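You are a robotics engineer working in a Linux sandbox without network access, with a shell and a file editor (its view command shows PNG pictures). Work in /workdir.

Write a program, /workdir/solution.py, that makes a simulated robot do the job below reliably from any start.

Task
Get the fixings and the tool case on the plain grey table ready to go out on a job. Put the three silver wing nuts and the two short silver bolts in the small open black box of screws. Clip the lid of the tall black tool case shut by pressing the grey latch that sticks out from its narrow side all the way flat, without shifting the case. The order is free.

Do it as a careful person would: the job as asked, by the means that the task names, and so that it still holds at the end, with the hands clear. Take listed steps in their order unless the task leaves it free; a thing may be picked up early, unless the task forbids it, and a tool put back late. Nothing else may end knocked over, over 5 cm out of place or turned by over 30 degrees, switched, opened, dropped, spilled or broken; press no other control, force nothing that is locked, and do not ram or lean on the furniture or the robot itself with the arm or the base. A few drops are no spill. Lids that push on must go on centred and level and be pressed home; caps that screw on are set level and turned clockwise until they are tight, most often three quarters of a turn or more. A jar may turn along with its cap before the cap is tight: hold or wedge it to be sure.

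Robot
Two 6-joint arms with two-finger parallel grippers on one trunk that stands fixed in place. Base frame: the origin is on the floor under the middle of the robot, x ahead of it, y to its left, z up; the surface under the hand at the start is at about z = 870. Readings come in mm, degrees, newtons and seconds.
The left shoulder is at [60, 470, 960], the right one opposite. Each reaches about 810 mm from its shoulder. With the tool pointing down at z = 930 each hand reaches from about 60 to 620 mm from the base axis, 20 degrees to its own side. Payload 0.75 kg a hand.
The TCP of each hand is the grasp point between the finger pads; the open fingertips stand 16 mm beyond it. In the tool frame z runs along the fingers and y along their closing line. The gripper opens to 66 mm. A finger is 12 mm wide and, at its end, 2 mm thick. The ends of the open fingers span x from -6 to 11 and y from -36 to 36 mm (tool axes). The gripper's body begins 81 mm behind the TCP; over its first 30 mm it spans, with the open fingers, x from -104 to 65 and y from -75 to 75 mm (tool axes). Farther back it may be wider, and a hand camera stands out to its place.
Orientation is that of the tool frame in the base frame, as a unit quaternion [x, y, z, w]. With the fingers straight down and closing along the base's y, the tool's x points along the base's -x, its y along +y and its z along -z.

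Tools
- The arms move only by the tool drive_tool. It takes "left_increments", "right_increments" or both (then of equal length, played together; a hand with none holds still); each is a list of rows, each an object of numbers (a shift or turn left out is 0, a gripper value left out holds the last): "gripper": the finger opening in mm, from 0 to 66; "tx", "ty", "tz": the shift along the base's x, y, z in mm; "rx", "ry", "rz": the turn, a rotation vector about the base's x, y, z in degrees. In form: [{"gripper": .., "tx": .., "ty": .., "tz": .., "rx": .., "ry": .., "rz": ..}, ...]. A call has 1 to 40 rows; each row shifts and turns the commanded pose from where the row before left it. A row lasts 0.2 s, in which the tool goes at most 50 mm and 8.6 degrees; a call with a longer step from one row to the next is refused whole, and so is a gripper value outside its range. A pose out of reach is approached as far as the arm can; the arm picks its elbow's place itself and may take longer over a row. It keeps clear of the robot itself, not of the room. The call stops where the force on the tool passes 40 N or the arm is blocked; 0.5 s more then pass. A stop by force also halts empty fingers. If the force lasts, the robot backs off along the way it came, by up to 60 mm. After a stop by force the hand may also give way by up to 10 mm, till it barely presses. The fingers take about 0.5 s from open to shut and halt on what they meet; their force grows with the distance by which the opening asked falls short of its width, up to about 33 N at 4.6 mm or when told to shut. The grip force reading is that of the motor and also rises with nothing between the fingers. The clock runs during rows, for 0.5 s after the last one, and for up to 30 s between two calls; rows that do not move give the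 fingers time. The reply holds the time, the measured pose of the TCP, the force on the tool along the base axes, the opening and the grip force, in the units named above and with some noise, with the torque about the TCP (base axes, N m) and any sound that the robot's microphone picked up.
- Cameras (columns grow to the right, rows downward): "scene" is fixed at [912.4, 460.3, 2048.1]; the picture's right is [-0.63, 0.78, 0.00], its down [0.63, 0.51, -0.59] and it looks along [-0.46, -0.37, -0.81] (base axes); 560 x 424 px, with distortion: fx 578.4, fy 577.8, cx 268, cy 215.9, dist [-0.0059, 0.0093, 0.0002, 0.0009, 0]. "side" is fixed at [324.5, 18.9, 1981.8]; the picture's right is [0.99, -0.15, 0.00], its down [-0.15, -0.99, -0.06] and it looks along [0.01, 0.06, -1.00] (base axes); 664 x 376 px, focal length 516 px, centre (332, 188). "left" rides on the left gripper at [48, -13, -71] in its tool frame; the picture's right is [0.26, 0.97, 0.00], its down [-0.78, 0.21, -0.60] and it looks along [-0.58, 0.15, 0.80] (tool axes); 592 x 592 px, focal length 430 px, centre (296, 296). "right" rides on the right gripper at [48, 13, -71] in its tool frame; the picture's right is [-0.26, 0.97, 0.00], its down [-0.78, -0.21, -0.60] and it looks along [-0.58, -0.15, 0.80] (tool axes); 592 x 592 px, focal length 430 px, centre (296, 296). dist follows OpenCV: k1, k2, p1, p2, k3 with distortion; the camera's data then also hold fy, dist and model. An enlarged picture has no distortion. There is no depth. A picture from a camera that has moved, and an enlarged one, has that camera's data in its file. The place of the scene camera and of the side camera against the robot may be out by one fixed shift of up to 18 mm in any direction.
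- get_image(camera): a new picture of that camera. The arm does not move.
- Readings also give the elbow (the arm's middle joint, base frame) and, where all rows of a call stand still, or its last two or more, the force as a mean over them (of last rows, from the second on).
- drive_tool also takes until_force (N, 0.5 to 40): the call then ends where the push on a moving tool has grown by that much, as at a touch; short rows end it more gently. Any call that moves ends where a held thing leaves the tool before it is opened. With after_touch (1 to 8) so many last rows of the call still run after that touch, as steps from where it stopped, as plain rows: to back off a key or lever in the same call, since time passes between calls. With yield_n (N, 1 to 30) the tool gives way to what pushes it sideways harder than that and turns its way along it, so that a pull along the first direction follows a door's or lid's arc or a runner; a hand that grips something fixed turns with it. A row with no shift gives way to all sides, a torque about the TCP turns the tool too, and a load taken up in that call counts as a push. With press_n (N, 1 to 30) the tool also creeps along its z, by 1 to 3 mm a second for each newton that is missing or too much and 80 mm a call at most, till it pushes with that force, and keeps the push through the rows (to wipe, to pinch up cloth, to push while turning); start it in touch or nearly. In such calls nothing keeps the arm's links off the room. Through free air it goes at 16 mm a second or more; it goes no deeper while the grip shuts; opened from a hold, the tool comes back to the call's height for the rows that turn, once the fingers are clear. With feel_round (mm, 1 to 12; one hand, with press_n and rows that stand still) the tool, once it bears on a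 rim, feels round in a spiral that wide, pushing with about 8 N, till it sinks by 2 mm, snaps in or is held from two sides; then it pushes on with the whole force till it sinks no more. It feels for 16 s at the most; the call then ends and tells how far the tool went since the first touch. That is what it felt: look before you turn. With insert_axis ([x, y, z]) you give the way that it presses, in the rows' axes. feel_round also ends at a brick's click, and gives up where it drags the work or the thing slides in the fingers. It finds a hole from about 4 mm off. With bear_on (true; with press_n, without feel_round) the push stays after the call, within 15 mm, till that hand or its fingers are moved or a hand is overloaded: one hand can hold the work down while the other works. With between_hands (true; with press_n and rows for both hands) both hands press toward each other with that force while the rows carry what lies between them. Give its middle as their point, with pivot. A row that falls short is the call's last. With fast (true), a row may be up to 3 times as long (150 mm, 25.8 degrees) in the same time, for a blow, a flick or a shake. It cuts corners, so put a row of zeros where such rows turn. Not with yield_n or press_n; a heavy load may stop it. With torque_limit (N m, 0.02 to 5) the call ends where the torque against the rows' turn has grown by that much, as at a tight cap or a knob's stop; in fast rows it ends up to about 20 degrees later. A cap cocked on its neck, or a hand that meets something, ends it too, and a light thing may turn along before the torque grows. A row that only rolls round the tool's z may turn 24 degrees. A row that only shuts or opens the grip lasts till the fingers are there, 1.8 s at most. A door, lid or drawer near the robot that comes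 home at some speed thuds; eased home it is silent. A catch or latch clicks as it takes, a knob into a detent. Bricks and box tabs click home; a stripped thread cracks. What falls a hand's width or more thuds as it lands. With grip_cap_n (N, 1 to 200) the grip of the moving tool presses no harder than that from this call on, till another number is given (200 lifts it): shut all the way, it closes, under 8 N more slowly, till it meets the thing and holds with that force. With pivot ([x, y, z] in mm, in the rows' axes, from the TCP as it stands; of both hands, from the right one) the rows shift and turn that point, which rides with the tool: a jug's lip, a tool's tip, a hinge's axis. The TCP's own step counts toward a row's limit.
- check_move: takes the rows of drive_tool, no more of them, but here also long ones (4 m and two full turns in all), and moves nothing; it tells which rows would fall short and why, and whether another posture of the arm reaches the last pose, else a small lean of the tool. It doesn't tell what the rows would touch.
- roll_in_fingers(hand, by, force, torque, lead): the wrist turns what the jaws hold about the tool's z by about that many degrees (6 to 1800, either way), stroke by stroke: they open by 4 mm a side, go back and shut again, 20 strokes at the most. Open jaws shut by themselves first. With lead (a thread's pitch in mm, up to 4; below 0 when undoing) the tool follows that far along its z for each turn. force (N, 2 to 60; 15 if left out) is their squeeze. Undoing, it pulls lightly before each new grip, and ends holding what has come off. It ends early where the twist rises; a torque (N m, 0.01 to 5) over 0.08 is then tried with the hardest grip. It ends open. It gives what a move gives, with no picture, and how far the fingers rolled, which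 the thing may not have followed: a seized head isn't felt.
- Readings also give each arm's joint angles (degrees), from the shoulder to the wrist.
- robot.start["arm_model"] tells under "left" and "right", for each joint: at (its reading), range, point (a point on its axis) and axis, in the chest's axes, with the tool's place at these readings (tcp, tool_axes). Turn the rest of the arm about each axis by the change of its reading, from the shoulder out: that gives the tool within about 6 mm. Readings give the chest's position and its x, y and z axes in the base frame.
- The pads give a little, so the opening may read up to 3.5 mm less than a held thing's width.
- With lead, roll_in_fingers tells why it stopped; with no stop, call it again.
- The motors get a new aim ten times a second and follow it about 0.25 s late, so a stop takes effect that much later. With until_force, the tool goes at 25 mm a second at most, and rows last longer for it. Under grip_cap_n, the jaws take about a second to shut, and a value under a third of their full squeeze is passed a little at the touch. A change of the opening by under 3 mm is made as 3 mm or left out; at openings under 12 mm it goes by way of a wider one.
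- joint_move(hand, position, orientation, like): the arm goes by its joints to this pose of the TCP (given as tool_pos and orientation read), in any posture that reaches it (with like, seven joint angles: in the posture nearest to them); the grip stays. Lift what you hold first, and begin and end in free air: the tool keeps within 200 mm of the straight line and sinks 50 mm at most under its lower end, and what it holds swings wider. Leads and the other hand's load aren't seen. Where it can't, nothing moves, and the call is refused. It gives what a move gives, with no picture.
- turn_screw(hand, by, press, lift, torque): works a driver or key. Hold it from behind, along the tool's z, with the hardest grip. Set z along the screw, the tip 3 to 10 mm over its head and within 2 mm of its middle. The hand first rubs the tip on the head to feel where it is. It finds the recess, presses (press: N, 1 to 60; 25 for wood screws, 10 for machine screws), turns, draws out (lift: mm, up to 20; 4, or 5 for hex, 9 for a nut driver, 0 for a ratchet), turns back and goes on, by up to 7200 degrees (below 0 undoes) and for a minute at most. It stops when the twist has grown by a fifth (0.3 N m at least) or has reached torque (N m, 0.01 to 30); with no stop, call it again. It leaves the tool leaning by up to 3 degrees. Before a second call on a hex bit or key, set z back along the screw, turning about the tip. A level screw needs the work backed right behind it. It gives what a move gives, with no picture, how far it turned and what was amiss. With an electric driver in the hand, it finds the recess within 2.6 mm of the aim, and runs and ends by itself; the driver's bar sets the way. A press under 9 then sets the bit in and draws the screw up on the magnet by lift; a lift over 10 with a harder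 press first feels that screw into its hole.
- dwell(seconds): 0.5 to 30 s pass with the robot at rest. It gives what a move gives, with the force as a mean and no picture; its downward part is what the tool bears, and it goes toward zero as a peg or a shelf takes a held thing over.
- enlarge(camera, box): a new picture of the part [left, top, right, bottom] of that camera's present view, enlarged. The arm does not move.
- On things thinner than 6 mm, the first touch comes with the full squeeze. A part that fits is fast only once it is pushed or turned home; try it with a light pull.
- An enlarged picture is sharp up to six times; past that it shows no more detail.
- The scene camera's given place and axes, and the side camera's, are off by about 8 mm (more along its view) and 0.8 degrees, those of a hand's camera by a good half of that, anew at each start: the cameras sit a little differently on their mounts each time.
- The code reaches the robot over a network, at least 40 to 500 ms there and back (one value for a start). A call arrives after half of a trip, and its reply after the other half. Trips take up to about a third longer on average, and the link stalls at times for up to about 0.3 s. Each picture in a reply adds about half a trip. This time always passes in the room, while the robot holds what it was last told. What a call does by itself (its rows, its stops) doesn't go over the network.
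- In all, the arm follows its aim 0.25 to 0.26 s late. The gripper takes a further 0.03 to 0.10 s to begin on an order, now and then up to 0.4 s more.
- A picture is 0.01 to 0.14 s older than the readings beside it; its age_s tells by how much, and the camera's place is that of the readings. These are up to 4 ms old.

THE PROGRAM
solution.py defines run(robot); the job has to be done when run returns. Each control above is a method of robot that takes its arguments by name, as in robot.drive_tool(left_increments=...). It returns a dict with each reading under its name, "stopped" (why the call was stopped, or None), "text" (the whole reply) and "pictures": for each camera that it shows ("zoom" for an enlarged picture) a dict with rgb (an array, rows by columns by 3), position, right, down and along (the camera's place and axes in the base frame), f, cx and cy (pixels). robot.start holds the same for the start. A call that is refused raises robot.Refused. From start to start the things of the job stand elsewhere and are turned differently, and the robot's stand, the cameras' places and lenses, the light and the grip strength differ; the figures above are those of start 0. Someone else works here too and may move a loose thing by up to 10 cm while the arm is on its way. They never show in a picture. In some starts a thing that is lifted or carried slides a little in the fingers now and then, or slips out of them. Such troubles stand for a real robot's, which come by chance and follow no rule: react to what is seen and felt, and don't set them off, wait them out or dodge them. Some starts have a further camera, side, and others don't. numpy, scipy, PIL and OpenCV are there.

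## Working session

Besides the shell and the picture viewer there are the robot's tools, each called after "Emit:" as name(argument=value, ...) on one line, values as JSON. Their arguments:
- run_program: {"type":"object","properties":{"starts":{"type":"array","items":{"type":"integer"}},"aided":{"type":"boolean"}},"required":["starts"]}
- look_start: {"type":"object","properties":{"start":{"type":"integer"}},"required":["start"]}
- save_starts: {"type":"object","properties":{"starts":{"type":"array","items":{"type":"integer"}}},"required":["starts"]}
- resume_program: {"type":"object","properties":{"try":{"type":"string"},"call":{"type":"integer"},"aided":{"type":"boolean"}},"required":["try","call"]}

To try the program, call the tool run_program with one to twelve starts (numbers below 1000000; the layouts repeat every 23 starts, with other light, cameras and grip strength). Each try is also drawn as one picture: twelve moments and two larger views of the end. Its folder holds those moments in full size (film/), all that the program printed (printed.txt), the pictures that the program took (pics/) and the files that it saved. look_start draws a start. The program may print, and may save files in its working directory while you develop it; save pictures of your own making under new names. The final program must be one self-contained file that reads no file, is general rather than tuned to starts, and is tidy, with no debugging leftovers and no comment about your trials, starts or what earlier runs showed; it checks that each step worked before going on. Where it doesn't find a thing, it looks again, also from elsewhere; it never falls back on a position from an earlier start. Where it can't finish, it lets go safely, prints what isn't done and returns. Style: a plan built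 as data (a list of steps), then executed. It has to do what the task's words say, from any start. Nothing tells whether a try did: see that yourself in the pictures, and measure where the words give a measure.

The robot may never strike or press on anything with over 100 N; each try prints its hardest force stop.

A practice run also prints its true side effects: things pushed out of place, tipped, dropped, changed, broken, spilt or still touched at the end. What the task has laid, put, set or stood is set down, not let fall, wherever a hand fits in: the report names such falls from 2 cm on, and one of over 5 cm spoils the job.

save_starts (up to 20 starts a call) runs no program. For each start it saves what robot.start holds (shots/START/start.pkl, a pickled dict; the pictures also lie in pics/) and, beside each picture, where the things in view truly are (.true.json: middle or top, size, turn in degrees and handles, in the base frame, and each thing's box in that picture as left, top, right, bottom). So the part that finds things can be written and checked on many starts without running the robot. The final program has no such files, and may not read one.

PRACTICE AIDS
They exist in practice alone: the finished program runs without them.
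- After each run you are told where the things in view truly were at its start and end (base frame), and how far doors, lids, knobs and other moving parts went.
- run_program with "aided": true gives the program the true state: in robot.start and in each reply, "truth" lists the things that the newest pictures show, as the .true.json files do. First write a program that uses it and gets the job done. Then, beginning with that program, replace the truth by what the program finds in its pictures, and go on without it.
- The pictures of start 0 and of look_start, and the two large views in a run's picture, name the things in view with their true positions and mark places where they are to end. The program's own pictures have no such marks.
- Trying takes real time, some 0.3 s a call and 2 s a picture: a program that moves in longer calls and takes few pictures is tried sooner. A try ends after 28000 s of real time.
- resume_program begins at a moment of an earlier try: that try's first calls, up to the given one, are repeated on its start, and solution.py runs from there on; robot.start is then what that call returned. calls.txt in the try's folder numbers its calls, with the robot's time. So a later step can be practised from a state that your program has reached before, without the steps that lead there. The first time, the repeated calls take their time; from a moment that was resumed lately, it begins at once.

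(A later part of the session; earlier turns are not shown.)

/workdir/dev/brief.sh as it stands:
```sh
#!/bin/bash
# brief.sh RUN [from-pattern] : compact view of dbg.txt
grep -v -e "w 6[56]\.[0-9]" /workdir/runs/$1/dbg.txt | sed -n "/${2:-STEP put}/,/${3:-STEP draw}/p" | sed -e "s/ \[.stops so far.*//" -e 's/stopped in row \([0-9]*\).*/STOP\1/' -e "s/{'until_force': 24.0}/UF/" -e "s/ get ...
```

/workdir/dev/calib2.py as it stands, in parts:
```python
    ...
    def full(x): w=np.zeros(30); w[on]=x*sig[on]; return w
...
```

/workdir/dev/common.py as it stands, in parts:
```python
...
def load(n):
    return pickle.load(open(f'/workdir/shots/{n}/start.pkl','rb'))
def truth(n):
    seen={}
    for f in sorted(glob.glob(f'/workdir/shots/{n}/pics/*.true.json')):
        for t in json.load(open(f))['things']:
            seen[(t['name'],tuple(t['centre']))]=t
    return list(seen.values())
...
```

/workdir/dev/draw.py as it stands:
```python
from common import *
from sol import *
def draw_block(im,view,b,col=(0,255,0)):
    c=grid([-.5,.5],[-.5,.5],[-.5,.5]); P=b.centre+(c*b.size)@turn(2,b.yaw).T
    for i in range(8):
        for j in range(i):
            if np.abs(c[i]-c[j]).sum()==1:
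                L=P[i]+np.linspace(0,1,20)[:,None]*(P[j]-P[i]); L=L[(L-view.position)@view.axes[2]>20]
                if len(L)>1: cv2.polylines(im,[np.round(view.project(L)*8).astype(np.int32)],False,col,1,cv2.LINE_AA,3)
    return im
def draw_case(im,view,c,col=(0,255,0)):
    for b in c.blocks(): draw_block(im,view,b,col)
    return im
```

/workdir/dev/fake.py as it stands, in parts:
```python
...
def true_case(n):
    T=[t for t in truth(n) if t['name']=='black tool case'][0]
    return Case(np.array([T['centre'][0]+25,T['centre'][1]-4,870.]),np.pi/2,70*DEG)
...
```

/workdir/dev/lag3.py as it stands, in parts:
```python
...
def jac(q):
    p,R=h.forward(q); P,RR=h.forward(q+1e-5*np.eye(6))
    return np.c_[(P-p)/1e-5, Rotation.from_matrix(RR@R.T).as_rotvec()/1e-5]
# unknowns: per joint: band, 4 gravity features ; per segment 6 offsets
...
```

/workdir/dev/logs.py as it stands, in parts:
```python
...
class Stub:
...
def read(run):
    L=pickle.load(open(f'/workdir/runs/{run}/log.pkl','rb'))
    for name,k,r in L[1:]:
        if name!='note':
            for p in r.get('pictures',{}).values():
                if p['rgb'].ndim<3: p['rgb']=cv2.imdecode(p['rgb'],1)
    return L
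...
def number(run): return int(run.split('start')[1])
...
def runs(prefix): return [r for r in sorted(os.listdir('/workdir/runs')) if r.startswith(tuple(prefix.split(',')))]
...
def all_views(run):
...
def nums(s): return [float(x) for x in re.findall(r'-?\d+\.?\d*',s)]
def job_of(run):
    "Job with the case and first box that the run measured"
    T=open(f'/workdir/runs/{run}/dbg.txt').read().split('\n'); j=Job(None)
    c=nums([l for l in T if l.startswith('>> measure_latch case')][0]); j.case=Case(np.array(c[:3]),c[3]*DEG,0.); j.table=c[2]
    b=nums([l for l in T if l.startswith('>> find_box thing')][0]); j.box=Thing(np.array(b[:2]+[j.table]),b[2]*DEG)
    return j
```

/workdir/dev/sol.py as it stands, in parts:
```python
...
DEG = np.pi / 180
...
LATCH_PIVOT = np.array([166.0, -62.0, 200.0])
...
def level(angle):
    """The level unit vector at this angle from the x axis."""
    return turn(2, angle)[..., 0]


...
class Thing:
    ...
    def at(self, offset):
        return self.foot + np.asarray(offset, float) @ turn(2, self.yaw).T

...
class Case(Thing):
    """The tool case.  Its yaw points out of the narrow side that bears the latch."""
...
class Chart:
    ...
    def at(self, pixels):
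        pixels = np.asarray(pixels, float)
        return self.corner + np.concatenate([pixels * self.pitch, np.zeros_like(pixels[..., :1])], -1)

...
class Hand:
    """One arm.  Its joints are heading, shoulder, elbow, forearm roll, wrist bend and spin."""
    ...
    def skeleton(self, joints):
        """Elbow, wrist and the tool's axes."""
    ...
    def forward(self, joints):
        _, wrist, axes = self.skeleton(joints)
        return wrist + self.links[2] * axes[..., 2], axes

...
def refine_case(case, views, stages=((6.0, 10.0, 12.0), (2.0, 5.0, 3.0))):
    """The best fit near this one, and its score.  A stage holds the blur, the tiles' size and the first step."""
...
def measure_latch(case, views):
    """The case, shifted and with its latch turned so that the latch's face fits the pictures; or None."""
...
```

```bash
cd /workdir/dev; cat > lag4.py <<'E'
from logs import *
np.set_printoptions(precision=1,suppress=True,linewidth=220)
D=pickle.load(open('lag.pkl','rb'))
h=Hand(Stub(load(0)),'left')
for d in D['012_start22']:
    (p,m),(R,M)=h.forward(np.array([d['C'][-1],d['q']]))
    print(d['n'],'q',d['q']/DEG,'dq',((d['q']-d['q0'])/DEG).clip(-9,9),'c-m',p-m,Rotation.from_matrix(R@M.T).as_rotvec(degrees=True),'lag',(d['C'][-1]-d['q'])/DEG,d['F'])
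E
python3 lag4.py | sed 's/  */ /g' | awk 'NR<=40 || NR>=78'
```

```text
4 q [ 2.1 10.1 64.2 6.4 98.3 141.4] dq [ 9. -3.9 9. 6.6 -9. 9. ] c-m [-4.4 -0.3 6.6] [ 0.3 -3.1 -0.1] lag [-0.1 -2.7 2.2 0.1 -2.5 -0.3] [16.9 -0.6 8.9]
6 q [-42.7 6.5 72.3 29.9 97.1 99.9] dq [-9. -3.6 8.1 9. -1.2 -9. ] c-m [-3.4 -0.2 4.7] [-0.8 -2.8 -0.6] lag [-1.1 -2.1 1.9 1.2 -2. -1.5] [ 12.2 -12.1 9.8]
8 q [-24.7 37.2 30.7 11.4 113.1 88. ] dq [ 9. 9. -9. -9. 9. -9.] c-m [ 2.3 -1.6 0.6] [-0.3 -1.8 0.4] lag [-0.3 -0.9 1.4 0.3 -2.1 -1. ] [-25.2 10.8 -17.6]
10 q [-24.1 23.2 55.6 15.5 114.8 48.6] dq [ 0.6 -9. 9. 4.1 1.7 -9. ] c-m [-7.2 1.6 6.7] [ 0.5 -2.1 0.4] lag [-0.8 -2.5 2.1 1. -1.1 -1.3] [19.4 -9.7 7.9]
12 q [-27. 33.4 45. -25.1 107.9 -81. ] dq [-2.9 9. -9. -9. -6.9 -9. ] c-m [ 1.4 -5.9 0.2] [-1.2 0.1 -0. ] lag [-0.1 0.6 -0.8 -1.1 -0.4 -0.2] [-19.7 10.9 -9.9]
14 q [ -35.9 35.9 32.3 -31.6 107.2 -104.3] dq [-8.9 2.5 -9. -6.5 -0.8 -9. ] c-m [-1.4 -4.7 2.2] [-1.3 0.1 -0.4] lag [-0.2 0.1 -0.2 -1.1 -0.6 0.2] [-16.4 12.6 -11.8]
16 q [-52.6 23.8 64.8 1.8 87.4 -29.7] dq [-9. -9. 9. 9. -9. 9.] c-m [-1.3 0.7 12. ] [-0.8 -1.4 -0.2] lag [-0.4 -1.3 -0.5 0.7 0.2 -0.1] [ 14. -18.1 6.6]
18 q [-50.6 21.7 59.3 2.7 108.4 17.8] dq [ 2. -2.1 -5.5 0.9 9. 9. ] c-m [-2.6 4.1 12.9] [-0.8 -2.2 -0.3] lag [-0.5 -2. 0.1 1.2 -0.1 -0. ] [ -1. -0.1 -10.4]
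20 q [-44.5 12.2 70.7 -7. 68. 14.5] dq [ 6.1 -9. 9. -9. -9. -3.2] c-m [-1.9 2.1 11.1] [-1.3 -1.7 1. ] lag [-0.4 -1.7 0.6 0.9 -1.2 -1.3] [ 12.9 -14.1 10.1]
22 q [-18.9 38.1 47.6 -44.4 85.3 78.7] dq [ 9. 9. -9. -9. 9. 9.] c-m [ 3.1 -0.9 2. ] [-0.6 -1.3 0.4] lag [ 0. -0.2 0.2 -0.2 -1.2 0.7] [-24.4 7.4 -9.8]
24 q [-25.9 32.8 71.7 -75.4 42.7 92.8] dq [-7.1 -5.2 9. -9. -9. 9. ] c-m [-3.4 -1. 21.6] [-0.8 -2.2 1.3] lag [-0.7 -2.3 0.3 0.1 -2. -0.3] [21. -7.9 0.8]
25 q [-31.8 36.6 64.6 -71.1 37.3 85. ] dq [-5.9 3.8 -7.1 4.3 -5.4 -7.7] c-m [ 2.5 -2.7 5.1] [ 0.2 -1. 0.9] lag [-0.5 0. -0.9 1.3 -1.4 -1. ] [-16.9 12.9 -3.5]
26 q [-35.3 31.4 73.3 -73.9 32.6 88.4] dq [-3.4 -5.2 8.7 -2.8 -4.6 3.4] c-m [-9.4 -4.2 22.9] [-1.2 -2. 0.3] lag [-1.3 -2.4 0.3 0.3 -1.6 -0.5] [ 20.9 -10.1 0. ]
27 q [-39.7 30.4 74.5 -74.3 28.6 87.7] dq [-4.5 -1. 1.3 -0.4 -4.1 -0.7] c-m [-3.3 -7.6 8. ] [-0.5 -0.6 0.1] lag [-1.1 -0. -1.1 1.1 -1. -1.5] [-9.3 12.8 -3. ]
28 q [-41.6 31.7 72. -72. 27.9 84.1] dq [-1.9 1.3 -2.5 2.4 -0.7 -3.6] c-m [-2.6 -8.4 6.9] [-0.6 -0.8 0.5] lag [-1.2 0.2 -1.1 0.6 -1.6 -1. ] [-14.4 17.8 -3. ]
29 q [-36.1 25.2 82.1 -79.2 32.7 93.9] dq [ 5.5 -6.6 9. -7.2 4.8 9. ] c-m [-2.9 2.2 18.8] [-0.9 -1.7 0.7] lag [-0.3 -2. 0.2 0.2 -1. -0.3] [ 15.5 -13.7 -0.6]
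30 q [-63.6 15.8 66.4 13.9 69.4 -22.8] dq [-9. -9. -9. 9. 9. -9.] c-m [-1.3 3.5 17.2] [-1.5 -1.6 0.6] lag [-0.4 -1.4 -0.7 1.2 0.3 -0.8] [ 0.5 0.2 -9.7]
32 q [-22.4 31.7 57.6 -42.7 77.9 79. ] dq [ 9. 9. -8.7 -9. 8.5 9. ] c-m [ 2.3 -0.8 2.3] [-0.1 -1.4 0.2] lag [-0.1 -0.3 0.1 0.3 -1. 0.5] [-20.5 7.3 -8.9]
34 q [-23. 2.2 105.1 1.1 72.6 145.2] dq [-0.6 -9. 9. 9. -5.2 9. ] c-m [1. 0. 3.7] [-1.1 -2.7 -0.6] lag [ 0.1 -1.9 1.2 0.1 -2.2 0.7] [14.4 -5.1 2.4]
36 q [-23.1 4.2 109.7 1.9 65.6 145.3] dq [-0.1 2. 4.6 0.7 -7. 0.1] c-m [ 1.6 -1.3 -6.9] [-0.6 -1.2 0.1] lag [-0. 0.1 1.3 -0.1 -2.8 -0.2] [ 2.4 -0.9 7.9]
37 q [-23. 6.8 113.5 1.6 58.5 144.7] dq [ 0.1 2.6 3.8 -0.3 -7.1 -0.6] c-m [ 0.7 -2. -7.7] [-0.5 -0.8 0.3] lag [-0.2 0.5 1.1 -0.1 -2.5 -0.5] [ 2.8 -0.8 7.5]
38 q [-23.3 9.8 116. 1.8 53. 144.1] dq [-0.3 3. 2.5 0.2 -5.4 -0.6] c-m [ 1. -0.7 -8.1] [-0.3 -0.7 0. ] lag [-0. 0.8 1. 0. -2.5 -0.1] [-3.5 1.4 7.7]
39 q [-23.4 9.8 116. 2. 53.1 144. ] dq [-0. -0. 0. 0.2 0.1 -0.2] c-m [ 1.2 -1.5 -8. ] [-0.6 -0.7 -0. ] lag [-0. 0.8 1. -0.2 -2.6 0. ] [ 0.7 -0.1 14.3]
40 q [-23.2 2.1 106.9 1.6 69.8 144.4] dq [ 0.1 -7.7 -9. -0.5 9. 0.5] c-m [ 3.2 -2.3 8.6] [-1.5 -2.5 0.2] lag [ 0.1 -1.7 0.1 -0.4 -1.3 -0. ] [ 0.6 -1.1 -10.2]
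41 q [-41.7 37.3 56.5 1.8 85.6 137.7] dq [-9. 9. -9. 0.2 9. -6.7] c-m [ 3.5 -4.7 -0.1] [-1.2 -1.4 0.1] lag [-0.1 -0.1 0.3 -0. -2. -0.3] [-16.5 15.2 -7.1]
43 q [-37.1 38.6 29.5 1.9 111.4 90.4] dq [ 4.6 1.3 -9. 0.2 9. -9. ] c-m [3.7 0. 0.5] [-0.5 -1.7 0.7] lag [ 0. -0.9 1.4 0.6 -2.1 -0.5] [-21.7 16.6 -16. ]
45 q [-38. 13.7 55. -0.6 101. 13.7] dq [-0.9 -9. 9. -2.5 -9. -9. ] c-m [-4.7 2.9 6.5] [-0.5 -1.8 0.5] lag [-0.6 -2. 1.4 1. -1.2 -0.8] [ 14.9 -11.6 14.2]
47 q [-52. 38.9 31.2 12.7 109.4 -86.1] dq [-9. 9. -9. 9. 8.4 -9. ] c-m [ 0.7 -2.1 -0.3] [-0.3 0.2 0.5] lag [ 0.1 0.7 -1.2 -0.4 0.5 -0.5] [-15.8 22.1 -16.6]
49 q [-41.4 38.8 55.2 2.1 85.6 -42.1] dq [ 9. -0.1 9. -9. -9. 9. ] c-m [ 0.9 0.8 16.6] [-1.3 -1.3 0.2] lag [ 0.2 -1.6 -0.5 -0.1 0.3 0. ] [ 19.3 -18.6 5.2]
51 q [-41.3 38.3 59. 2. 81.8 -41.5] dq [ 0.1 -0.4 3.8 -0.1 -3.8 0.5] c-m [ 1.7 -0.1 16.5] [-1.4 -1.1 0.3] lag [ 0.3 -1.5 -0.8 -0.3 0.4 -0. ] [ 19.5 -17.1 3.4]
52 q [-41.1 38.4 60.8 1.5 79.4 -41.6] dq [ 0.2 0.1 1.9 -0.5 -2.4 -0. ] c-m [ 1.6 -0.2 -4.2] [0.4 0.5 0.5] lag [ 0.1 0.9 -0.7 -0.1 0.4 -0.3] [ 2.4 -3.4 7.7]
53 q [-41. 40.2 63.4 1.5 75.8 -41.5] dq [ 0. 1.8 2.5 -0. -3.6 0.1] c-m [ 0.7 -0.8 -4.3] [0.6 0.1 0.1] lag [-0.2 0.7 -0.4 0.4 0.1 -0.4] [ 3.5 -3.2 7.4]
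54 q [-41.1 41.6 66.9 1.7 70.5 -41.8] dq [-0. 1.3 3.5 0.3 -5.3 -0.3] c-m [ 0.5 -1.9 -3.7] [ 0.8 0.3 -0.2] lag [-0.3 1.1 -1.1 0.4 0.8 -0.2] [ 3. -2.9 7.2]
55 q [-41.2 41.7 66.9 2.2 70.6 -41.8] dq [-0.1 0.1 -0. 0.4 0.1 -0. ] c-m [ 0.6 -2.5 -2.8] [0.3 0.4 0. ] lag [-0.1 1. -1.1 -0.1 0.7 -0.1] [-2.5 2.3 5. ]
56 q [-41.2 38.1 56.7 1.2 84.8 -41.6] dq [ 0. -3.5 -9. -1. 9. 0.2] c-m [ 1.7 -3.1 21.7] [-1.5 -1.8 -0.1] lag [-0.2 -1.3 -2. 0. 1. -0.1] [-1.3 0.3 -9.1]
57 q [-15.1 24.6 78. -4.3 69.4 34. ] dq [ 9. -9. 9. -5.5 -9. 9. ] c-m [ 0.2 -0.6 11.9] [ 0.3 -2.6 0.1] lag [-0.5 -1.9 0.6 1.1 -1.2 -0.8] [20.2 -5.6 3.4]
59 q [-15.2 26. 81.8 -3.6 63.6 34.5] dq [-0.1 1.4 3.7 0.7 -5.8 0.5] c-m [ 0.5 -2.8 -5.2] [ 1. -0.7 0.1] lag [-0.9 0.3 0.6 1.4 -1.3 -1.4] [ 3. -0.4 7.1]
60 q [-16. 28.9 84.1 -3.5 58.5 34.4] dq [-0.7 2.9 2.3 0.1 -5.1 -0.1] c-m [ 1.2 -2.8 -4.8] [ 0.9 -0.7 0.4] lag [-0.8 0.4 0.3 1.4 -1.3 -1.8] [ 4. -0.1 7.2]
61 q [-16.4 31.5 85.5 -3.7 54.4 33.7] dq [-0.4 2.7 1.4 -0.2 -4.1 -0.6] c-m [ 1.5 -3. -4.9] [ 0.6 -0.6 0.1] lag [-0.7 0.6 0.1 1.1 -1.1 -1.3] [0.5 1.3 6.1]
62 q [-16.4 31.5 85.5 -3.7 54.3 33.8] dq [ 0. -0. 0. -0. -0.1 0. ] c-m [ 1.2 -2.9 -4.9] [ 0.7 -0.5 0.1] lag [-0.7 0.6 0.1 1.1 -1. -1.3] [1.7 0.7 8.6]
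109 q [ -41.3 37.2 53.5 1.7 88.9 -132.2] dq [ 0.2 -2.1 -9. -0.1 9. 0.5] c-m [ 0.9 -1.7 21.8] [-2.7 -1.4 0.1] lag [ 0.4 -1.8 -1.2 -1.1 0.2 0.2] [ -0.8 1.7 -10.1]
110 q [-36.6 12.7 93.5 1.1 73.2 -41.6] dq [ 4.8 -9. 9. -0.6 -9. 9. ] c-m [ 1.1 -0.8 6.9] [-0.8 -1. 0. ] lag [ 0. -0.9 -0.3 -0. -0.1 -0. ] [ 13.1 -11.3 3.1]
112 q [-36.6 13.8 98.4 1.6 67. -41.6] dq [ 0. 1.1 4.9 0.5 -6.2 -0. ] c-m [ 1.7 -3.5 -6.2] [ 0.5 0.5 -0.1] lag [-0.3 1.5 -0.6 0.1 -0.2 -0.3] [ 3.4 -0.9 7.3]
113 q [-36.7 16.9 101.5 1.7 60.9 -41.8] dq [-0.2 3.1 3.1 0.1 -6.1 -0.2] c-m [ 0.4 -3.1 -5.1] [ 0.6 0.5 -0. ] lag [-0.5 1.3 -0.6 0.2 0.1 -0.5] [ 2.2 -1.1 7.5]
114 q [-37. 19.4 103.4 1.7 56.4 -42. ] dq [-0.2 2.5 1.9 -0. -4.5 -0.2] c-m [-0.1 -1.7 -6.9] [ 0.7 0.5 -0. ] lag [-0.3 1.3 -0.3 0.2 -0.2 -0.5] [ 2.9 -1.7 13.7]
115 q [-37. 19.4 103.5 1.8 56.3 -42.1] dq [-0. -0. 0.1 0.1 -0.1 -0.1] c-m [-0.2 -1.8 -6.9] [ 0.6 0.7 -0. ] lag [-0.3 1.4 -0.4 0.2 -0.1 -0.4] [ 2.5 -0.4 12.5]
116 q [-36.9 12.7 94.9 1.8 72.3 -41.8] dq [ 0.1 -6.7 -8.6 0. 9. 0.3] c-m [ 3.4 -2.9 11.5] [-1.1 -1.6 0.2] lag [-0.1 -1. -1. 0.1 0.1 -0.3] [-1.1 0. -9. ]
117 q [-40. 35.6 58.1 1.5 85.1 -40.8] dq [-3.2 9. -9. -0.3 9. 0.9] c-m [ 2. -5.4 1.8] [ 0.1 0.2 -0.1] lag [-0.3 1.3 -2.4 -0.1 1.4 -0.2] [-16.1 13.9 -7.4]
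119 q [-40.1 36.4 60.1 1.6 82.6 -41. ] dq [-0.1 0.8 2. 0. -2.5 -0.1] c-m [ 1.5 -2.6 -4.3] [0.6 0.2 0. ] lag [-0.3 1.1 -1. 0.3 0.4 -0.3] [ 3.1 -2.7 7.1]
120 q [-40.1 37. 62.6 1.9 79.7 -41. ] dq [ 0. 0.6 2.4 0.4 -2.9 -0. ] c-m [ 2.1 -0.5 -3.9] [0.5 0.3 0.4] lag [ 0.1 1. -0.8 0.2 0.4 -0.3] [ 2.8 -3. 7.4]
121 q [-39.9 38. 65.7 1.4 75.6 -41. ] dq [ 0.2 1.1 3.2 -0.5 -4.1 -0. ] c-m [ 1.5 -0.8 -3.7] [0.6 0.3 0.2] lag [-0.1 0.9 -0.8 0.3 0.5 -0.3] [ 3.5 -3.7 6.2]
122 q [-39.8 39.2 68.6 1.8 71. -41. ] dq [ 0.1 1.1 2.9 0.4 -4.6 0.1] c-m [-1. -2. -8.2] [ 1. 0.8 -0.4] lag [-0.4 1.5 -0.8 0.3 0.6 -0.1] [ 5.7 -3.3 13.8]
123 q [-39.8 39.2 68.5 1.8 71. -40.7] dq [ 0. 0.1 -0.1 -0. 0. 0.2] c-m [-4.2 -1.4 -9.5] [ 1.5 1.3 -0.3] lag [-0.6 1.5 -0.6 0.3 1.1 -0.3] [ 6.7 -2.8 11.6]
124 q [-39.9 39.4 68.7 1.9 71. -40.8] dq [-0.1 0.1 0.2 0.1 0.1 -0. ] c-m [-2.9 -2. -7.3] [ 1.2 1.1 -0.2] lag [-0.5 1.4 -0.8 0.2 1.1 -0.3] [ 6.6 -3.4 11.3]
125 q [-40.3 36.2 58.8 1.8 85.1 -40.9] dq [-0.4 -3.1 -9. -0.1 9. -0.2] c-m [ 1.2 -3.6 22.9] [-1.7 -1.6 0.3] lag [-0.1 -1.3 -2.2 -0.2 1.3 -0.4] [-1.4 2.1 -8.8]
126 q [ -2.6 3.1 69.8 9.4 100.2 136.3] dq [ 9. -9. 9. 7.5 9. 9. ] c-m [-6.1 0.7 4.9] [ 0.1 -2.1 -0.3] lag [-0. -2.3 1.6 0.1 -1.4 0.1] [14.1 -1.5 9. ]
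128 q [-49.9 6.8 71. 32.1 102.5 94.2] dq [-9. 3.8 1.3 9. 2.4 -9. ] c-m [-2.3 -3. -3.1] [ 0.5 -1. -0.1] lag [-1.2 -0.2 1.2 0.9 -0.6 -1.4] [ 1.9 -0.5 5.4]
130 q [-28.8 30.7 40. 12.5 111. 82.4] dq [ 9. 9. -9. -9. 8.4 -9. ] c-m [ 0.8 -0.3 0.4] [-0.3 -1.4 0.4] lag [-0.2 -1. 1.5 0.3 -1.8 -0.8] [-19. 11.2 -15.4]
132 q [-29.8 17. 63.1 14.6 114.8 41.2] dq [-0.9 -9. 9. 2.1 3.8 -9. ] c-m [-6.4 2.1 7.7] [ 0.2 -1.7 0.1] lag [-0.7 -2. 1. 0.8 -0.2 -0.8] [16.2 -9. 6.6]
134 q [-33.1 29.2 49.9 -23.4 102.4 -86.1] dq [-3.4 9. -9. -9. -9. -9. ] c-m [ 0.9 -4.7 2.1] [-1. 0.3 0.2] lag [-0. 0.5 -0.9 -1.1 -0.1 -0.4] [-17.7 12.5 -10. ]
136 q [ -42.2 33.6 34.4 -28.3 102.4 -109.4] dq [-9. 4.4 -9. -4.9 0. -9. ] c-m [-0.4 -3.7 4.4] [-1. 0.6 -0.4] lag [ 0.1 1. -2.1 -1.4 0.8 -0.4] [-18.9 18. -16.8]
138 q [-54.1 39.5 33.8 -1.8 110.3 -33.1] dq [-9. 5.8 -0.6 9. 7.9 9. ] c-m [-0.8 -1. -3.1] [ 1.1 0.2 -0.6] lag [-0.4 0.9 -0.9 0.6 1. 0.3] [ 1.7 -2.7 5.4]
140 q [-57.6 22.3 59.7 4. 108.2 10.3] dq [-3.5 -9. 9. 5.8 -2.1 9. ] c-m [-2.3 2.8 9.3] [-0.8 -1.9 -0.6] lag [-0.7 -1.7 0.5 1.2 -0.4 0.1] [ 11.6 -17.7 10.1]
142 q [ -1. -19.4 93.9 2.2 104.6 1.5] dq [ 9. -9. 9. -1.8 -3.6 -8.8] c-m [-2.5 -0.1 -0.6] [ 0.7 -0.6 0.6] lag [-0.9 -0.9 0.7 0.8 -0.4 -1.3] [ 9.3 -1.5 10.6]
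```

```bash
cd /workdir/dev; python3 - <<'E'
s=open('lag3.py').read()
s=s.replace("Rotation.from_matrix(RR@R.T).as_rotvec()/1e-5]","Rotation.from_matrix(R.T@RR).as_rotvec()/1e-5]")
open('lag3.py','w').write(s)
E
python3 lag3.py | sed 's/np.float64//g'
```

```text
1032 27
[[ 0.93  0.01 -0.01 -0.96 -0.04 -0.7 ]
 [ 0.45 -1.   -0.8  -0.62  0.09  0.45]
 [-0.01  0.06 -0.42 -0.16  0.02  0.57]
 [-0.74 -0.16  0.03 -0.12 -0.25  1.07]
 [ 0.72 -0.09  0.12 -0.73  0.04 -0.44]
 [-1.08 -0.27  0.45 -0.38 -0.08  1.44]]
[(0.2), (0.23), (0.38), (0.26), (0.29), (0.27)]
('011_start16', 0) [ 2.14 -1.94 -6.15 -0.67  0.8  -0.3 ]
('011_start16', 2) [  0.25  -0.49 -15.69  -1.36   0.98  -0.12]
('011_start19', 0) [ 1.92 -1.56 -5.42 -0.78  0.57 -0.27]
('011_start19', 1) [  0.6   -1.63 -11.89  -0.88   1.09  -0.01]
('011_start19', 2) [  3.95  -1.8  -16.74  -0.68   1.09  -0.03]
('011_start19', 3) [ -1.66   1.89 -19.74  -1.09   1.42   0.13]
('011_start22', 0) [ 2.   -1.8  -6.45 -0.82  0.73 -0.4 ]
('011_start3', 0) [ 2.32 -2.46 -7.42 -0.89  0.64 -0.35]
('011_start3', 1) [  5.21  -2.77 -13.18  -0.82   0.69  -0.14]
('011_start3', 2) [  4.63   0.29 -16.32  -1.18   0.56   0.23]
('012_start12', 0) [ 1.37 -1.61 -7.1  -0.9   0.66 -0.27]
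('012_start12', 1) [ -3.16   1.85 -18.46  -1.55  -0.99  -0.51]
('012_start15', 0) [ 1.69 -2.86 -6.36 -0.91  0.64 -0.29]
('012_start16', 0) [ 2.17 -1.99 -6.47 -0.72  0.67 -0.33]
('012_start16', 1) [  5.97  -1.33 -10.95  -0.66   0.8   -0.4 ]
('012_start18', 0) [ 1.72 -1.17 -5.68 -0.73  0.75 -0.38]
('012_start18', 1) [ -0.45  -0.35 -13.41  -0.25   0.58   0.38]
('012_start18', 2) [  1.61   5.92 -17.3   -0.28  -0.16  -0.17]
('012_start18', 3) [ -9.92  16.75 -35.21  -1.88   1.    -0.17]
('012_start20', 0) [ 0.91 -1.12 -3.89 -0.42  0.7  -0.43]
('012_start20', 1) [-0.54  1.57 -3.62 -0.14 -0.67 -0.5 ]
('012_start21', 0) [ 2.75 -1.66 -6.68 -0.9   0.77 -0.42]
('012_start21', 1) [-1.22 -0.83 -6.9   0.63 -0.41 -0.06]
('012_start21', 4) [ -1.76   1.39 -16.08   0.67  -0.95  -0.31]
011_start16 [(0.01), (-0.04), (0.02), (0.03), (-0.02), (0.0)]
011_start19 [(-0.02), (-0.02), (0.01), (-0.08), (0.02), (-0.06)]
011_start22 [(0.03), (0.05), (0.04), (-0.02), (-0.01), (-0.03)]
011_start3 [(-0.04), (0.1), (0.02), (0.03), (0.0), (0.03)]
012_start12 [(-0.04), (-0.02), (-0.11), (-0.02), (0.03), (-0.01)]
012_start15 [(-0.03), (-0.04), (-0.02), (0.06), (-0.05), (0.02)]
012_start16 [(0.01), (-0.09), (-0.0), (-0.04), (0.0), (-0.11)]
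012_start18 [(-0.01), (0.02), (-0.03), (-0.11), (-0.04), (-0.03)]
012_start20 [(0.02), (0.05), (-0.01), (0.03), (0.0), (0.04)]
012_start21 [(-0.0), (-0.02), (0.02), (0.0), (-0.03), (0.06)]
012_start22 [(-0.01), (0.07), (0.05), (0.02), (0.05), (0.02)]
012_start7 [(0.1), (-0.03), (0.04), (0.04), (0.06), (0.07)]
```

```bash
cd /workdir/dev; cat > lag5.py <<'E'
from logs import *
np.set_printoptions(precision=3,suppress=True,linewidth=220)
D=pickle.load(open('lag.pkl','rb'))
h=Hand(Stub(load(0)),'left')
def lastdir(C,j):
    d=np.diff(C[:,j]); d=d[np.abs(d)>1e-6]
    if not len(d): return 0
    s=np.sign(d[-1]); k=len(d)
    while k>0 and np.sign(d[k-1])==s: k-=1
    return d[k:].sum()
rows=[]
for r,T in D.items():
    seg=0
    for d in T:
        if not d['stopped'] and h.forward(d['q'])[0][2]>905 and not 23<d['n']<30: rows.append((r,seg,d))
        if d['stopped']: seg+=1
segs=sorted({(r,s) for r,s,d in rows})
def jac(q):
    p,R=h.forward(q); P,RR=h.forward(q+1e-5*np.eye(6))
    return np.c_[(P-p)/1e-5, Rotation.from_matrix(R.T@RR).as_rotvec()/1e-5]
def fit(names):
    A=[];b=[];tag=[]
    for r,s,d in rows:
        Ji=np.linalg.inv(jac(d['C'][-1]).T); k=segs.index((r,s)); q=d['q']
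        e,w,R=h.skeleton(q); u=level(q[0]); f0=(e-h.shoulder)@u/100; f1=(w-e)@u/100; f2=R[:,2]@u
        for j in range(6):
            m=lastdir(d['C'],j); S=np.sign(m)
            if abs(m)<[1.5,4,2.5,1.5,1.5,1.5][j]*DEG: continue
            env=dict(S=S,f0=f0,f1=f1,f2=f2,fast=float(np.abs(d['q']-d['q0']).max()>20*DEG))
            a=[eval(x,env) if jj==j else 0 for jj,x in names]; o=np.zeros(6*len(segs)); o[6*k:6*k+6]=Ji[j]/DEG*np.array([1,1,1,DEG,DEG,DEG])
            A.append(np.r_[a,o]); b.append((d['C'][-1,j]-d['q'][j])/DEG); tag.append((r,s,d['n'],j,m/DEG))
    A=np.array(A); b=np.array(b); n=len(names); P=np.eye(A.shape[1])*np.r_[np.full(n,.01),np.tile([.01,.01,.01,.1,.1,.1],len(segs))]
    x=np.linalg.lstsq(np.vstack([A,P]),np.r_[b,np.zeros(len(P))],rcond=None)[0]; res=b-A@x; J=np.array([t[3] for t in tag])
    print({f'{j}:{s}':round(float(v),3) for (j,s),v in zip(names,x)}); print('  sd',np.array([res[J==j].std() for j in range(6)]),'off',x[n:n+6])
    return res,tag
base=[(j,'S') for j in range(6)]
fit(base+[(1,'f0+f1')])
fit(base+[(1,'f0+f1'),(1,'S*(f0+f1)')])
fit(base+[(1,'f0+f1'),(1,'S*(f0+f1)'),(2,'f1'),(2,'S*f1')])
fit(base+[(1,'f0'),(1,'f1'),(1,'f2'),(1,'S*(f0+f1)'),(2,'f1'),(2,'f2'),(2,'S*f1'),(4,'f2')])
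res,tag=fit(base+[(1,'f0'),(1,'f1'),(1,'f2'),(1,'S*(f0+f1)'),(2,'f1'),(2,'f2'),(2,'S*f1'),(4,'f2')]+[(j,'S*fast') for j in range(6)])
for r in D:
    print(r,np.array([np.mean([e*np.sign(t[4]) for e,t in zip(res,tag) if t[0]==r and t[3]==j]) for j in range(6)]))
E
python3 lag5.py
```

```text
{'0:S': 0.245, '1:S': 1.098, '2:S': 0.497, '3:S': 0.33, '4:S': 0.299, '5:S': 0.329, '1:f0+f1': -0.336}
  sd [0.182 0.254 0.392 0.229 0.299 0.233] off [ 3.429 -2.072 -6.34  -0.627  0.836 -0.114]
{'0:S': 0.245, '1:S': 0.433, '2:S': 0.497, '3:S': 0.331, '4:S': 0.298, '5:S': 0.329, '1:f0+f1': -0.342, '1:S*(f0+f1)': 0.149}
  sd [0.182 0.234 0.392 0.229 0.298 0.234] off [ 3.339 -2.082 -6.277 -0.626  0.835 -0.107]
{'0:S': 0.213, '1:S': 0.375, '2:S': -0.269, '3:S': 0.327, '4:S': 0.291, '5:S': 0.334, '1:f0+f1': -0.284, '1:S*(f0+f1)': 0.164, '2:f1': -0.133, '2:S*f1': 0.278}
  sd [0.166 0.235 0.381 0.225 0.29  0.221] off [ 2.588 -1.448 -6.061 -0.674  0.864 -0.1  ]
{'0:S': 0.213, '1:S': 0.48, '2:S': -0.291, '3:S': 0.326, '4:S': 0.28, '5:S': 0.334, '1:f0': -0.326, '1:f1': -0.257, '1:f2': -0.113, '1:S*(f0+f1)': 0.143, '2:f1': -0.127, '2:f2': -0.13, '2:S*f1': 0.285, '4:f2': -0.231}
  sd [0.167 0.232 0.38  0.225 0.287 0.221] off [ 2.586 -1.384 -5.974 -0.678  0.874 -0.103]
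{'0:S': 0.152, '1:S': 0.459, '2:S': -0.305, '3:S': 0.326, '4:S': 0.286, '5:S': 0.238, '1:f0': -0.328, '1:f1': -0.257, '1:f2': -0.109, '1:S*(f0+f1)': 0.146, '2:f1': -0.126, '2:f2': -0.132, '2:S*f1': 0.286, '4:f2': -0.238, '0:S*fast': 0.068, '1:S*fast': 0.013, '2:S*fast': 0.014, '3:S*fast': -0.0, '4:S*fast': -0.013, '5:S*fast': 0.104}
  sd [0.165 0.232 0.38  0.226 0.287 0.22 ] off [ 2.581 -1.374 -5.962 -0.677  0.877 -0.102]
011_start16 [ 0.028 -0.041  0.017  0.029 -0.018 -0.02 ]
011_start19 [-0.042 -0.008  0.022 -0.049  0.027 -0.031]
011_start22 [ 0.026  0.049  0.024 -0.049 -0.014 -0.067]
011_start3 [-0.052  0.091  0.01   0.031 -0.01   0.033]
012_start12 [-0.051 -0.011 -0.108 -0.004  0.024  0.031]
012_start15 [-0.04  -0.052 -0.052  0.059 -0.06   0.018]
012_start16 [ 0.009 -0.086  0.017 -0.035 -0.008 -0.103]
012_start18 [-0.056  0.025 -0.019 -0.018 -0.073  0.046]
012_start20 [ 0.024  0.053 -0.017  0.015  0.012  0.032]
012_start21 [ 0.014 -0.016  0.041 -0.045  0.008  0.025]
012_start22 [-0.003  0.076  0.063  0.018  0.066  0.014]
012_start7 [ 0.127 -0.031  0.013  0.015  0.056  0.042]
```

```bash
cd /workdir/dev; for r in 012_start12 012_start15; do echo $r; W=170 ./brief.sh $r "STEP put part 5" "TROUBLE" | sed -n '/plan_release/,/TROUBLE/p' | head -22; done; W=170 ./brief.sh 012_start15 "STEP survey" "STEP put part 1"
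```

```text
012_start12
>> plan_release way [410.2  17.6 888.9] h  63 t  0 l -7
  101 l t224 8  [408.2, 32.8, 990.7] F [-12.2, 15.7, -5.7] w 5.1 27.6 
img 102
>> refine_box thing [406.6  21.4] y152.9
  103 l t226 3  [410.5, 34.1, 966.7] F [18.3, -25.7, 4.7] w 5.1 26.8 
    go [402.3  23.6 954.9] err [ 0.3  0.5 -5.2] 
  104 l t227 2  [411.4, 33.0, 957.9] F [18.1, -24.8, 3.8] w 5.1 27.2 
    go [403.9  22.8 940.9] err [-0.2 -0.1  0.1] 
  105 l t231 14 UF [413.7, 32.1, 940.1] F [1.6, -2.5, 6.5] w 5.1 26.9 
  106 l t233 3  [412.6, 33.1, 943.4] F [-10.8, 15.9, -4.2] w 5.1 27.4 
    ease [406.5  21.5 916.9] err [-1.7  1.6  9.6] short 6.4
== TROUBLE the part did not get into the box
>> plan_release way [410.5  17.5 904.1] h -27 t 20 l  0
  137 l t308 14  [388.3, 36.9, 1012.9] F [12.8, -18.8, 2.9] w 11.6 26.7 
img 138
>> refine_box thing [408.9  19.4] y153.2
  139 l t311 8  [397.2, 36.7, 991.4] F [0.6, -3.2, 6.5] w 11.6 27.2 
    go [391.2  28.4 970.1] err [0.2 1.8 3. ] 
  140 l t313 4  [401.2, 33.9, 972.9] F [-1.4, 1.9, 4.2] w 11.6 26.5 
    go [395.8  26.1 956.1] err [-0.3  1.4 -1.4] 
  141 l t316 10 UF [409.5, 30.3, 946.5] F [-2.0, 3.7, 3.7] w 11.6 27.3 
    ease [403.5  22.1 932.1] err [ 0.4  2.  -3.8] short -3.1
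012_start15
>> plan_release way [462.7  49.5 893.2] h  -2 t  0 l-14
  106 l t190 6  [464.4, 80.4, 988.0] F [-24.2, 19.6, -8.9] w 4.9 24.5  
img 107
>> refine_box thing [460.9  60.9] y87.1
  108 l t191 3  [459.9, 81.3, 956.6] F [25.4, -21.2, 4.6] w 4.9 25.0  
    go [461.3  71.  959.2] err [ -0.2  -0.6 -11.3] 
  109 l t192 1  [460.2, 79.1, 953.3] F [24.9, -21.5, 4.0] w 4.9 25.2  
    go [461.2  67.5 945.2] err [ 0.5  0.5 -0.5] 
  110 l t195 14 UF [459.6, 74.3, 935.6] F [3.9, -3.8, 5.7] w 4.9 25.2  
  111 l t196 3  [458.4, 75.5, 936.2] F [-20.8, 17.0, -5.7] w 4.9 24.9  
    ease [460.9  61.5 921.2] err [-1.   2.8  6.4] short 6.1
== TROUBLE the part did not get into the box
>> plan_release way [461.8  53.7 893.2] h  -3 t  0 l-14
  142 l t254 6  [462.2, 86.9, 988.9] F [-22.3, 17.7, -8.3] w 4.9 24.3  
img 143
>> refine_box thing [461.  60.] y87.1
  144 l t256 6  [460.9, 80.0, 969.5] F [-5.0, 4.1, 1.8] w 4.9 24.6  
    go [461.5  70.1 959.2] err [ 0.7 -1.1  1.8] 
  145 l t258 3  [459.9, 77.9, 954.4] F [4.8, -3.5, 7.4] w 4.9 25.5  
    go [461.3  66.6 945.2] err [0.1 0.2 0.7] 
  146 l t260 9 UF [458.9, 71.7, 927.6] F [3.9, -3.4, 6.1] w 4.9 24.7  
    ease [461.   60.6 921.2] err [-0.4 -0.2 -2.2] short -2.2
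== STEP survey the table 0
img 5 7 9 11 13 15 17 19 21 23
>> table_rise 2.6470242833064814
>> refine_box thing [463.   55.8] y87.5
>> find_box thing [463.   55.8] y87.5
>> find_parts [N[388.1 -38.5] y150 s0.63, N[414.1 230.5] y100 s0.61, N[546.1 151.5] y90 s0.61, B[324.2  36.3] y173 s0.65, B[353.6 155.4] y8 s0.58, B[ 680.2 -158.9] y147 s
== STEP press the latch flat 0
  24 l t48 4  [534.6, -11.3, 1071.9] F [-17.5, 12.1, -2.6] w 0.0 18.6  
  25 l t50 5  [541.2, -62.1, 1069.4] F [-21.4, 17.8, -5.1] w 0.0 20.3  
    go [ 548.   -75.3 1072.6] err [ 3.4 -0.3  1. ] 
  26 l t53 11  [501.6, -71.6, 1062.6] F [22.1, -14.7, -1.0] w 0.0 19.3  
  27 l t56 12  [476.1, -91.3, 1074.6] F [-15.1, 20.4, -2.9] w 0.0 19.5  
  28 l t57 4  [471.9, -110.0, 1073.5] F [-14.8, 22.5, -2.5] w 0.0 19.8  
  29 l t58 1  [471.8, -112.3, 1073.2] F [-15.7, 22.9, -3.2] w 0.0 19.5  
    go [ 481.6 -125.4 1078.3] err [-0.2 -1.1 -0.3] 
  30 l t60 7  [460.3, -60.2, 1061.4] F [15.6, -17.4, -2.3] w 0.0 19.7  
    go [ 480.   -65.4 1072.6] err [-8.3 -8.4 -8.4] 
img 32 34
>> measure_latch case [ 467.5 -301.5  872.6] y90.0 o-0.5
== STEP put part 1 of 5 in the box 0
```

```bash
cd /workdir/dev; sed -n 1,40p fake.py; cat > t_case2.py <<'E'
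from logs import *
from fake import true_case
import sys
for run in runs(sys.argv[1]):
    try: h,V=all_views(run)
    except EOFError: continue
    n=number(run); T=open(f'/workdir/runs/{run}/dbg.txt').read().split('\n'); j=job_of(run)
    W=[V[k] for k in sorted(V)][:10]
    c=nums([l for l in T if l.startswith('>> spot_case')][0]); c0=Case(np.array(c[:2]+[j.table]),c[3]*DEG,c[4]*DEG)
    tc=true_case(n); tb=[t for t in truth(n) if 'box' in t['name']][0]; g=j.box.foot[:2]-tb['centre'][:2]
    a,_=refine_case(c0,W); b=measure_latch(a,W[-2:])
    def d(c): return 'None' if c is None else '%s y%.1f o%.0f'%((c.at(LATCH_PIVOT)-tc.at(LATCH_PIVOT))[:2]-g,c.yaw/DEG,c.opening/DEG)
    print(run,'gauge',g,'z%.1f'%(j.table-870),'refine',d(a),'| latch',d(b),'| after',d(j.case),flush=True)
E
python3 t_case2.py 011,012
```

```text
# offline kinematic stand-in: only for checking planners (no pictures of its own)
from common import *
import sol
from sol import *
class Fake:
    class Refused(Exception): pass
    def __init__(s,n):
        s.start=load(n); s.r={k:v for k,v in s.start.items() if k not in('pictures','arm_model')}; s.rows=0; s.calls=0
    def drive_tool(s,left_increments=None,right_increments=None,**k):
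        s.calls+=1; r=dict(s.r,stopped=None)
        for h,rows in(('left',left_increments),('right',right_increments)):
            for row in rows or []:
                s.rows+=1
                r[h+'_tool_pos']=np.array(r[h+'_tool_pos'])+[row.get(a,0) for a in('tx','ty','tz')]
                r[h+'_orientation']=(Rotation.from_rotvec([row.get(a,0) for a in('rx','ry','rz')],degrees=True)*Rotation.from_quat(r[h+'_orientation'])).as_quat()
                if 'gripper' in row: r[h+'_gripper_width']=row['gripper']
        s.r=r; return r
    def get_image(s,camera): return {'pictures':{camera:s.start['pictures'][camera]}}
sol.JOINT_BAND[:]=0; sol.SHOULDER_SAG=0
def true_case(n):
    T=[t for t in truth(n) if t['name']=='black tool case'][0]
    return Case(np.array([T['centre'][0]+25,T['centre'][1]-4,870.]),np.pi/2,70*DEG)
def true_parts(n): return [Part(np.array(t['centre'][:2]+[870.]),t['yaw']*DEG,1,t['name']=='wing nut') for t in truth(n) if t['name'] in('wing nut','short hex bolt')]
def true_box(n): return [Thing(np.array(t['centre'][:2]+[870.]),t['yaw']*DEG) for t in truth(n) if t['name']=='box of wood screws'][0]
011_start16 gauge [-6.7 -9. ] z0.4 refine [-2.2 -2.8] y89.3 o65 | latch None | after [-3.8 -3.2] y89.4 o0
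011_start19 gauge [-5.  -6.4] z4.1 refine [-4.2  0.9] y89.9 o64 | latch None | after [-6.6  2.8] y89.9 o0
011_start22 gauge [-6.6 -6.9] z-1.1 refine [-0.5 -1.2] y89.2 o66 | latch None | after [-1.8  0.6] y89.7 o0
011_start3 gauge [ 0.1 -3.5] z-0.9 refine [ 1.8 -3.1] y90.0 o66 | latch None | after [-3.8 -2.9] y89.9 o0
012_start12 gauge [-8.7 -7.9] z-0.4 refine [-2.6 -3.7] y88.7 o64 | latch None | after [-4.1 -3.3] y88.7 o0
012_start15 gauge [  9.  -11.2] z2.6 refine [-1.  -0.3] y90.1 o77 | latch None | after [-11.5  -0.3] y90.0 o0
012_start16 gauge [-6.8 -8.9] z0.4 refine [-1.9 -2.9] y89.3 o65 | latch None | after [-3.7 -2.8] y89.3 o0
012_start18 gauge [-0.4  2. ] z2.6 refine [2.  2.8] y91.6 o65 | latch None | after [0.3 5.8] y91.5 o0
012_start20 gauge [ 4.2 -5.2] z-0.2 refine [-2.7 -0.2] y90.0 o66 | latch None | after [-3.8 -0.9] y90.0 o0
012_start21 gauge [  3.  -11.3] z-2.7 refine [-6.6 -2.1] y89.6 o66 | latch None | after [-6.4 -0.8] y89.6 o0
012_start22 gauge [-6.8 -6.7] z-1.3 refine [-0.4 -0.3] y89.4 o67 | latch None | after [-1.9  1.7] y89.4 o0
012_start7 gauge [-5.9 -9.3] z2.2 refine [-3.  -1.8] y89.9 o67 | latch None | after [-6.4 -2.2] y89.9 o0
```

```bash
cd /workdir/dev; cat t_press.py; timeout 500 python3 t_press.py 009 2>&1 | cut -c1-170 | head -70; cat ../runs/012_start15/calls.txt | head -3; ls ../runs/012_start15/pics | head -5
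```

```text
from logs import *
import sys
for run in runs(sys.argv[1]):
    T=open(f'/workdir/runs/{run}/dbg.txt').read().split('\n'); L=read(run)
    h,V=all_views(run); ks=sorted(V)[:10]; W=[V[k] for k in ks]
    c=nums([l for l in T if l.startswith('>> spot_case')][0]); rise=nums([l for l in T if l.startswith('>> table_rise')][0])[0]
    case,_=refine_case(Case(np.array(c[:2]+[870+rise]),c[3]*DEG,c[4]*DEG),W)
    after=measure_latch(Case(case.foot,case.yaw,0.),[V[k] for k in sorted(V)[10:12]])
    n=0; out=[]
    for name,k,r in L[1:]:
        if name=='note': continue
        n+=1
        if 't' in r: h.take(r)
        if ks[-1]+1<n<sorted(V)[10]-2:
            d=(h.tip-case.at(LATCH_PIVOT))@turn(2,case.yaw); r_=np.hypot(d[0],d[1]); out.append('(%.1f out, %.1f along; r%.0f z%.0f)'%(d[0],d[1],r_,d[2]))
    print(run,'o%.0f yaw%.1f'%(case.opening/DEG,case.yaw/DEG),*out[-3:],'after',(after.at(LATCH_PIVOT)-case.at(LATCH_PIVOT))@turn(2,case.yaw),round(after.opening/DEG,1),'tip-after %.1f'%(((h.tip-after.on_latch(after.opening,60,0)))@level(case.yaw)*0+((after.on_latch(after.opening,60,0)-case.on_latch(0,60,0))@level(case.yaw))))
Traceback (most recent call last):
  File "/workdir/dev/t_press.py", line 5, in <module>
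    h,V=all_views(run); ks=sorted(V)[:10]; W=[V[k] for k in ks]
        ~~~~~~~~~^^^^^
  File "/workdir/dev/logs.py", line 33, in all_views
    cal=[r for name,k,r in L[1:] if name=='note' and k=='cal'][-1]; h.offsets,h.mount_error=cal
        ~~~~~~~~~~~~~~~~~~~~~~~~~~~~~~~~~~~~~~~~~~~~~~~~~~~~~~^^^^
IndexError: list index out of range
1 0.1 s get_image
2 2.3 s drive_tool
3 3.9 s drive_tool
000_left.json
000_left.png
000_right.json
000_right.png
000_scene.json
```

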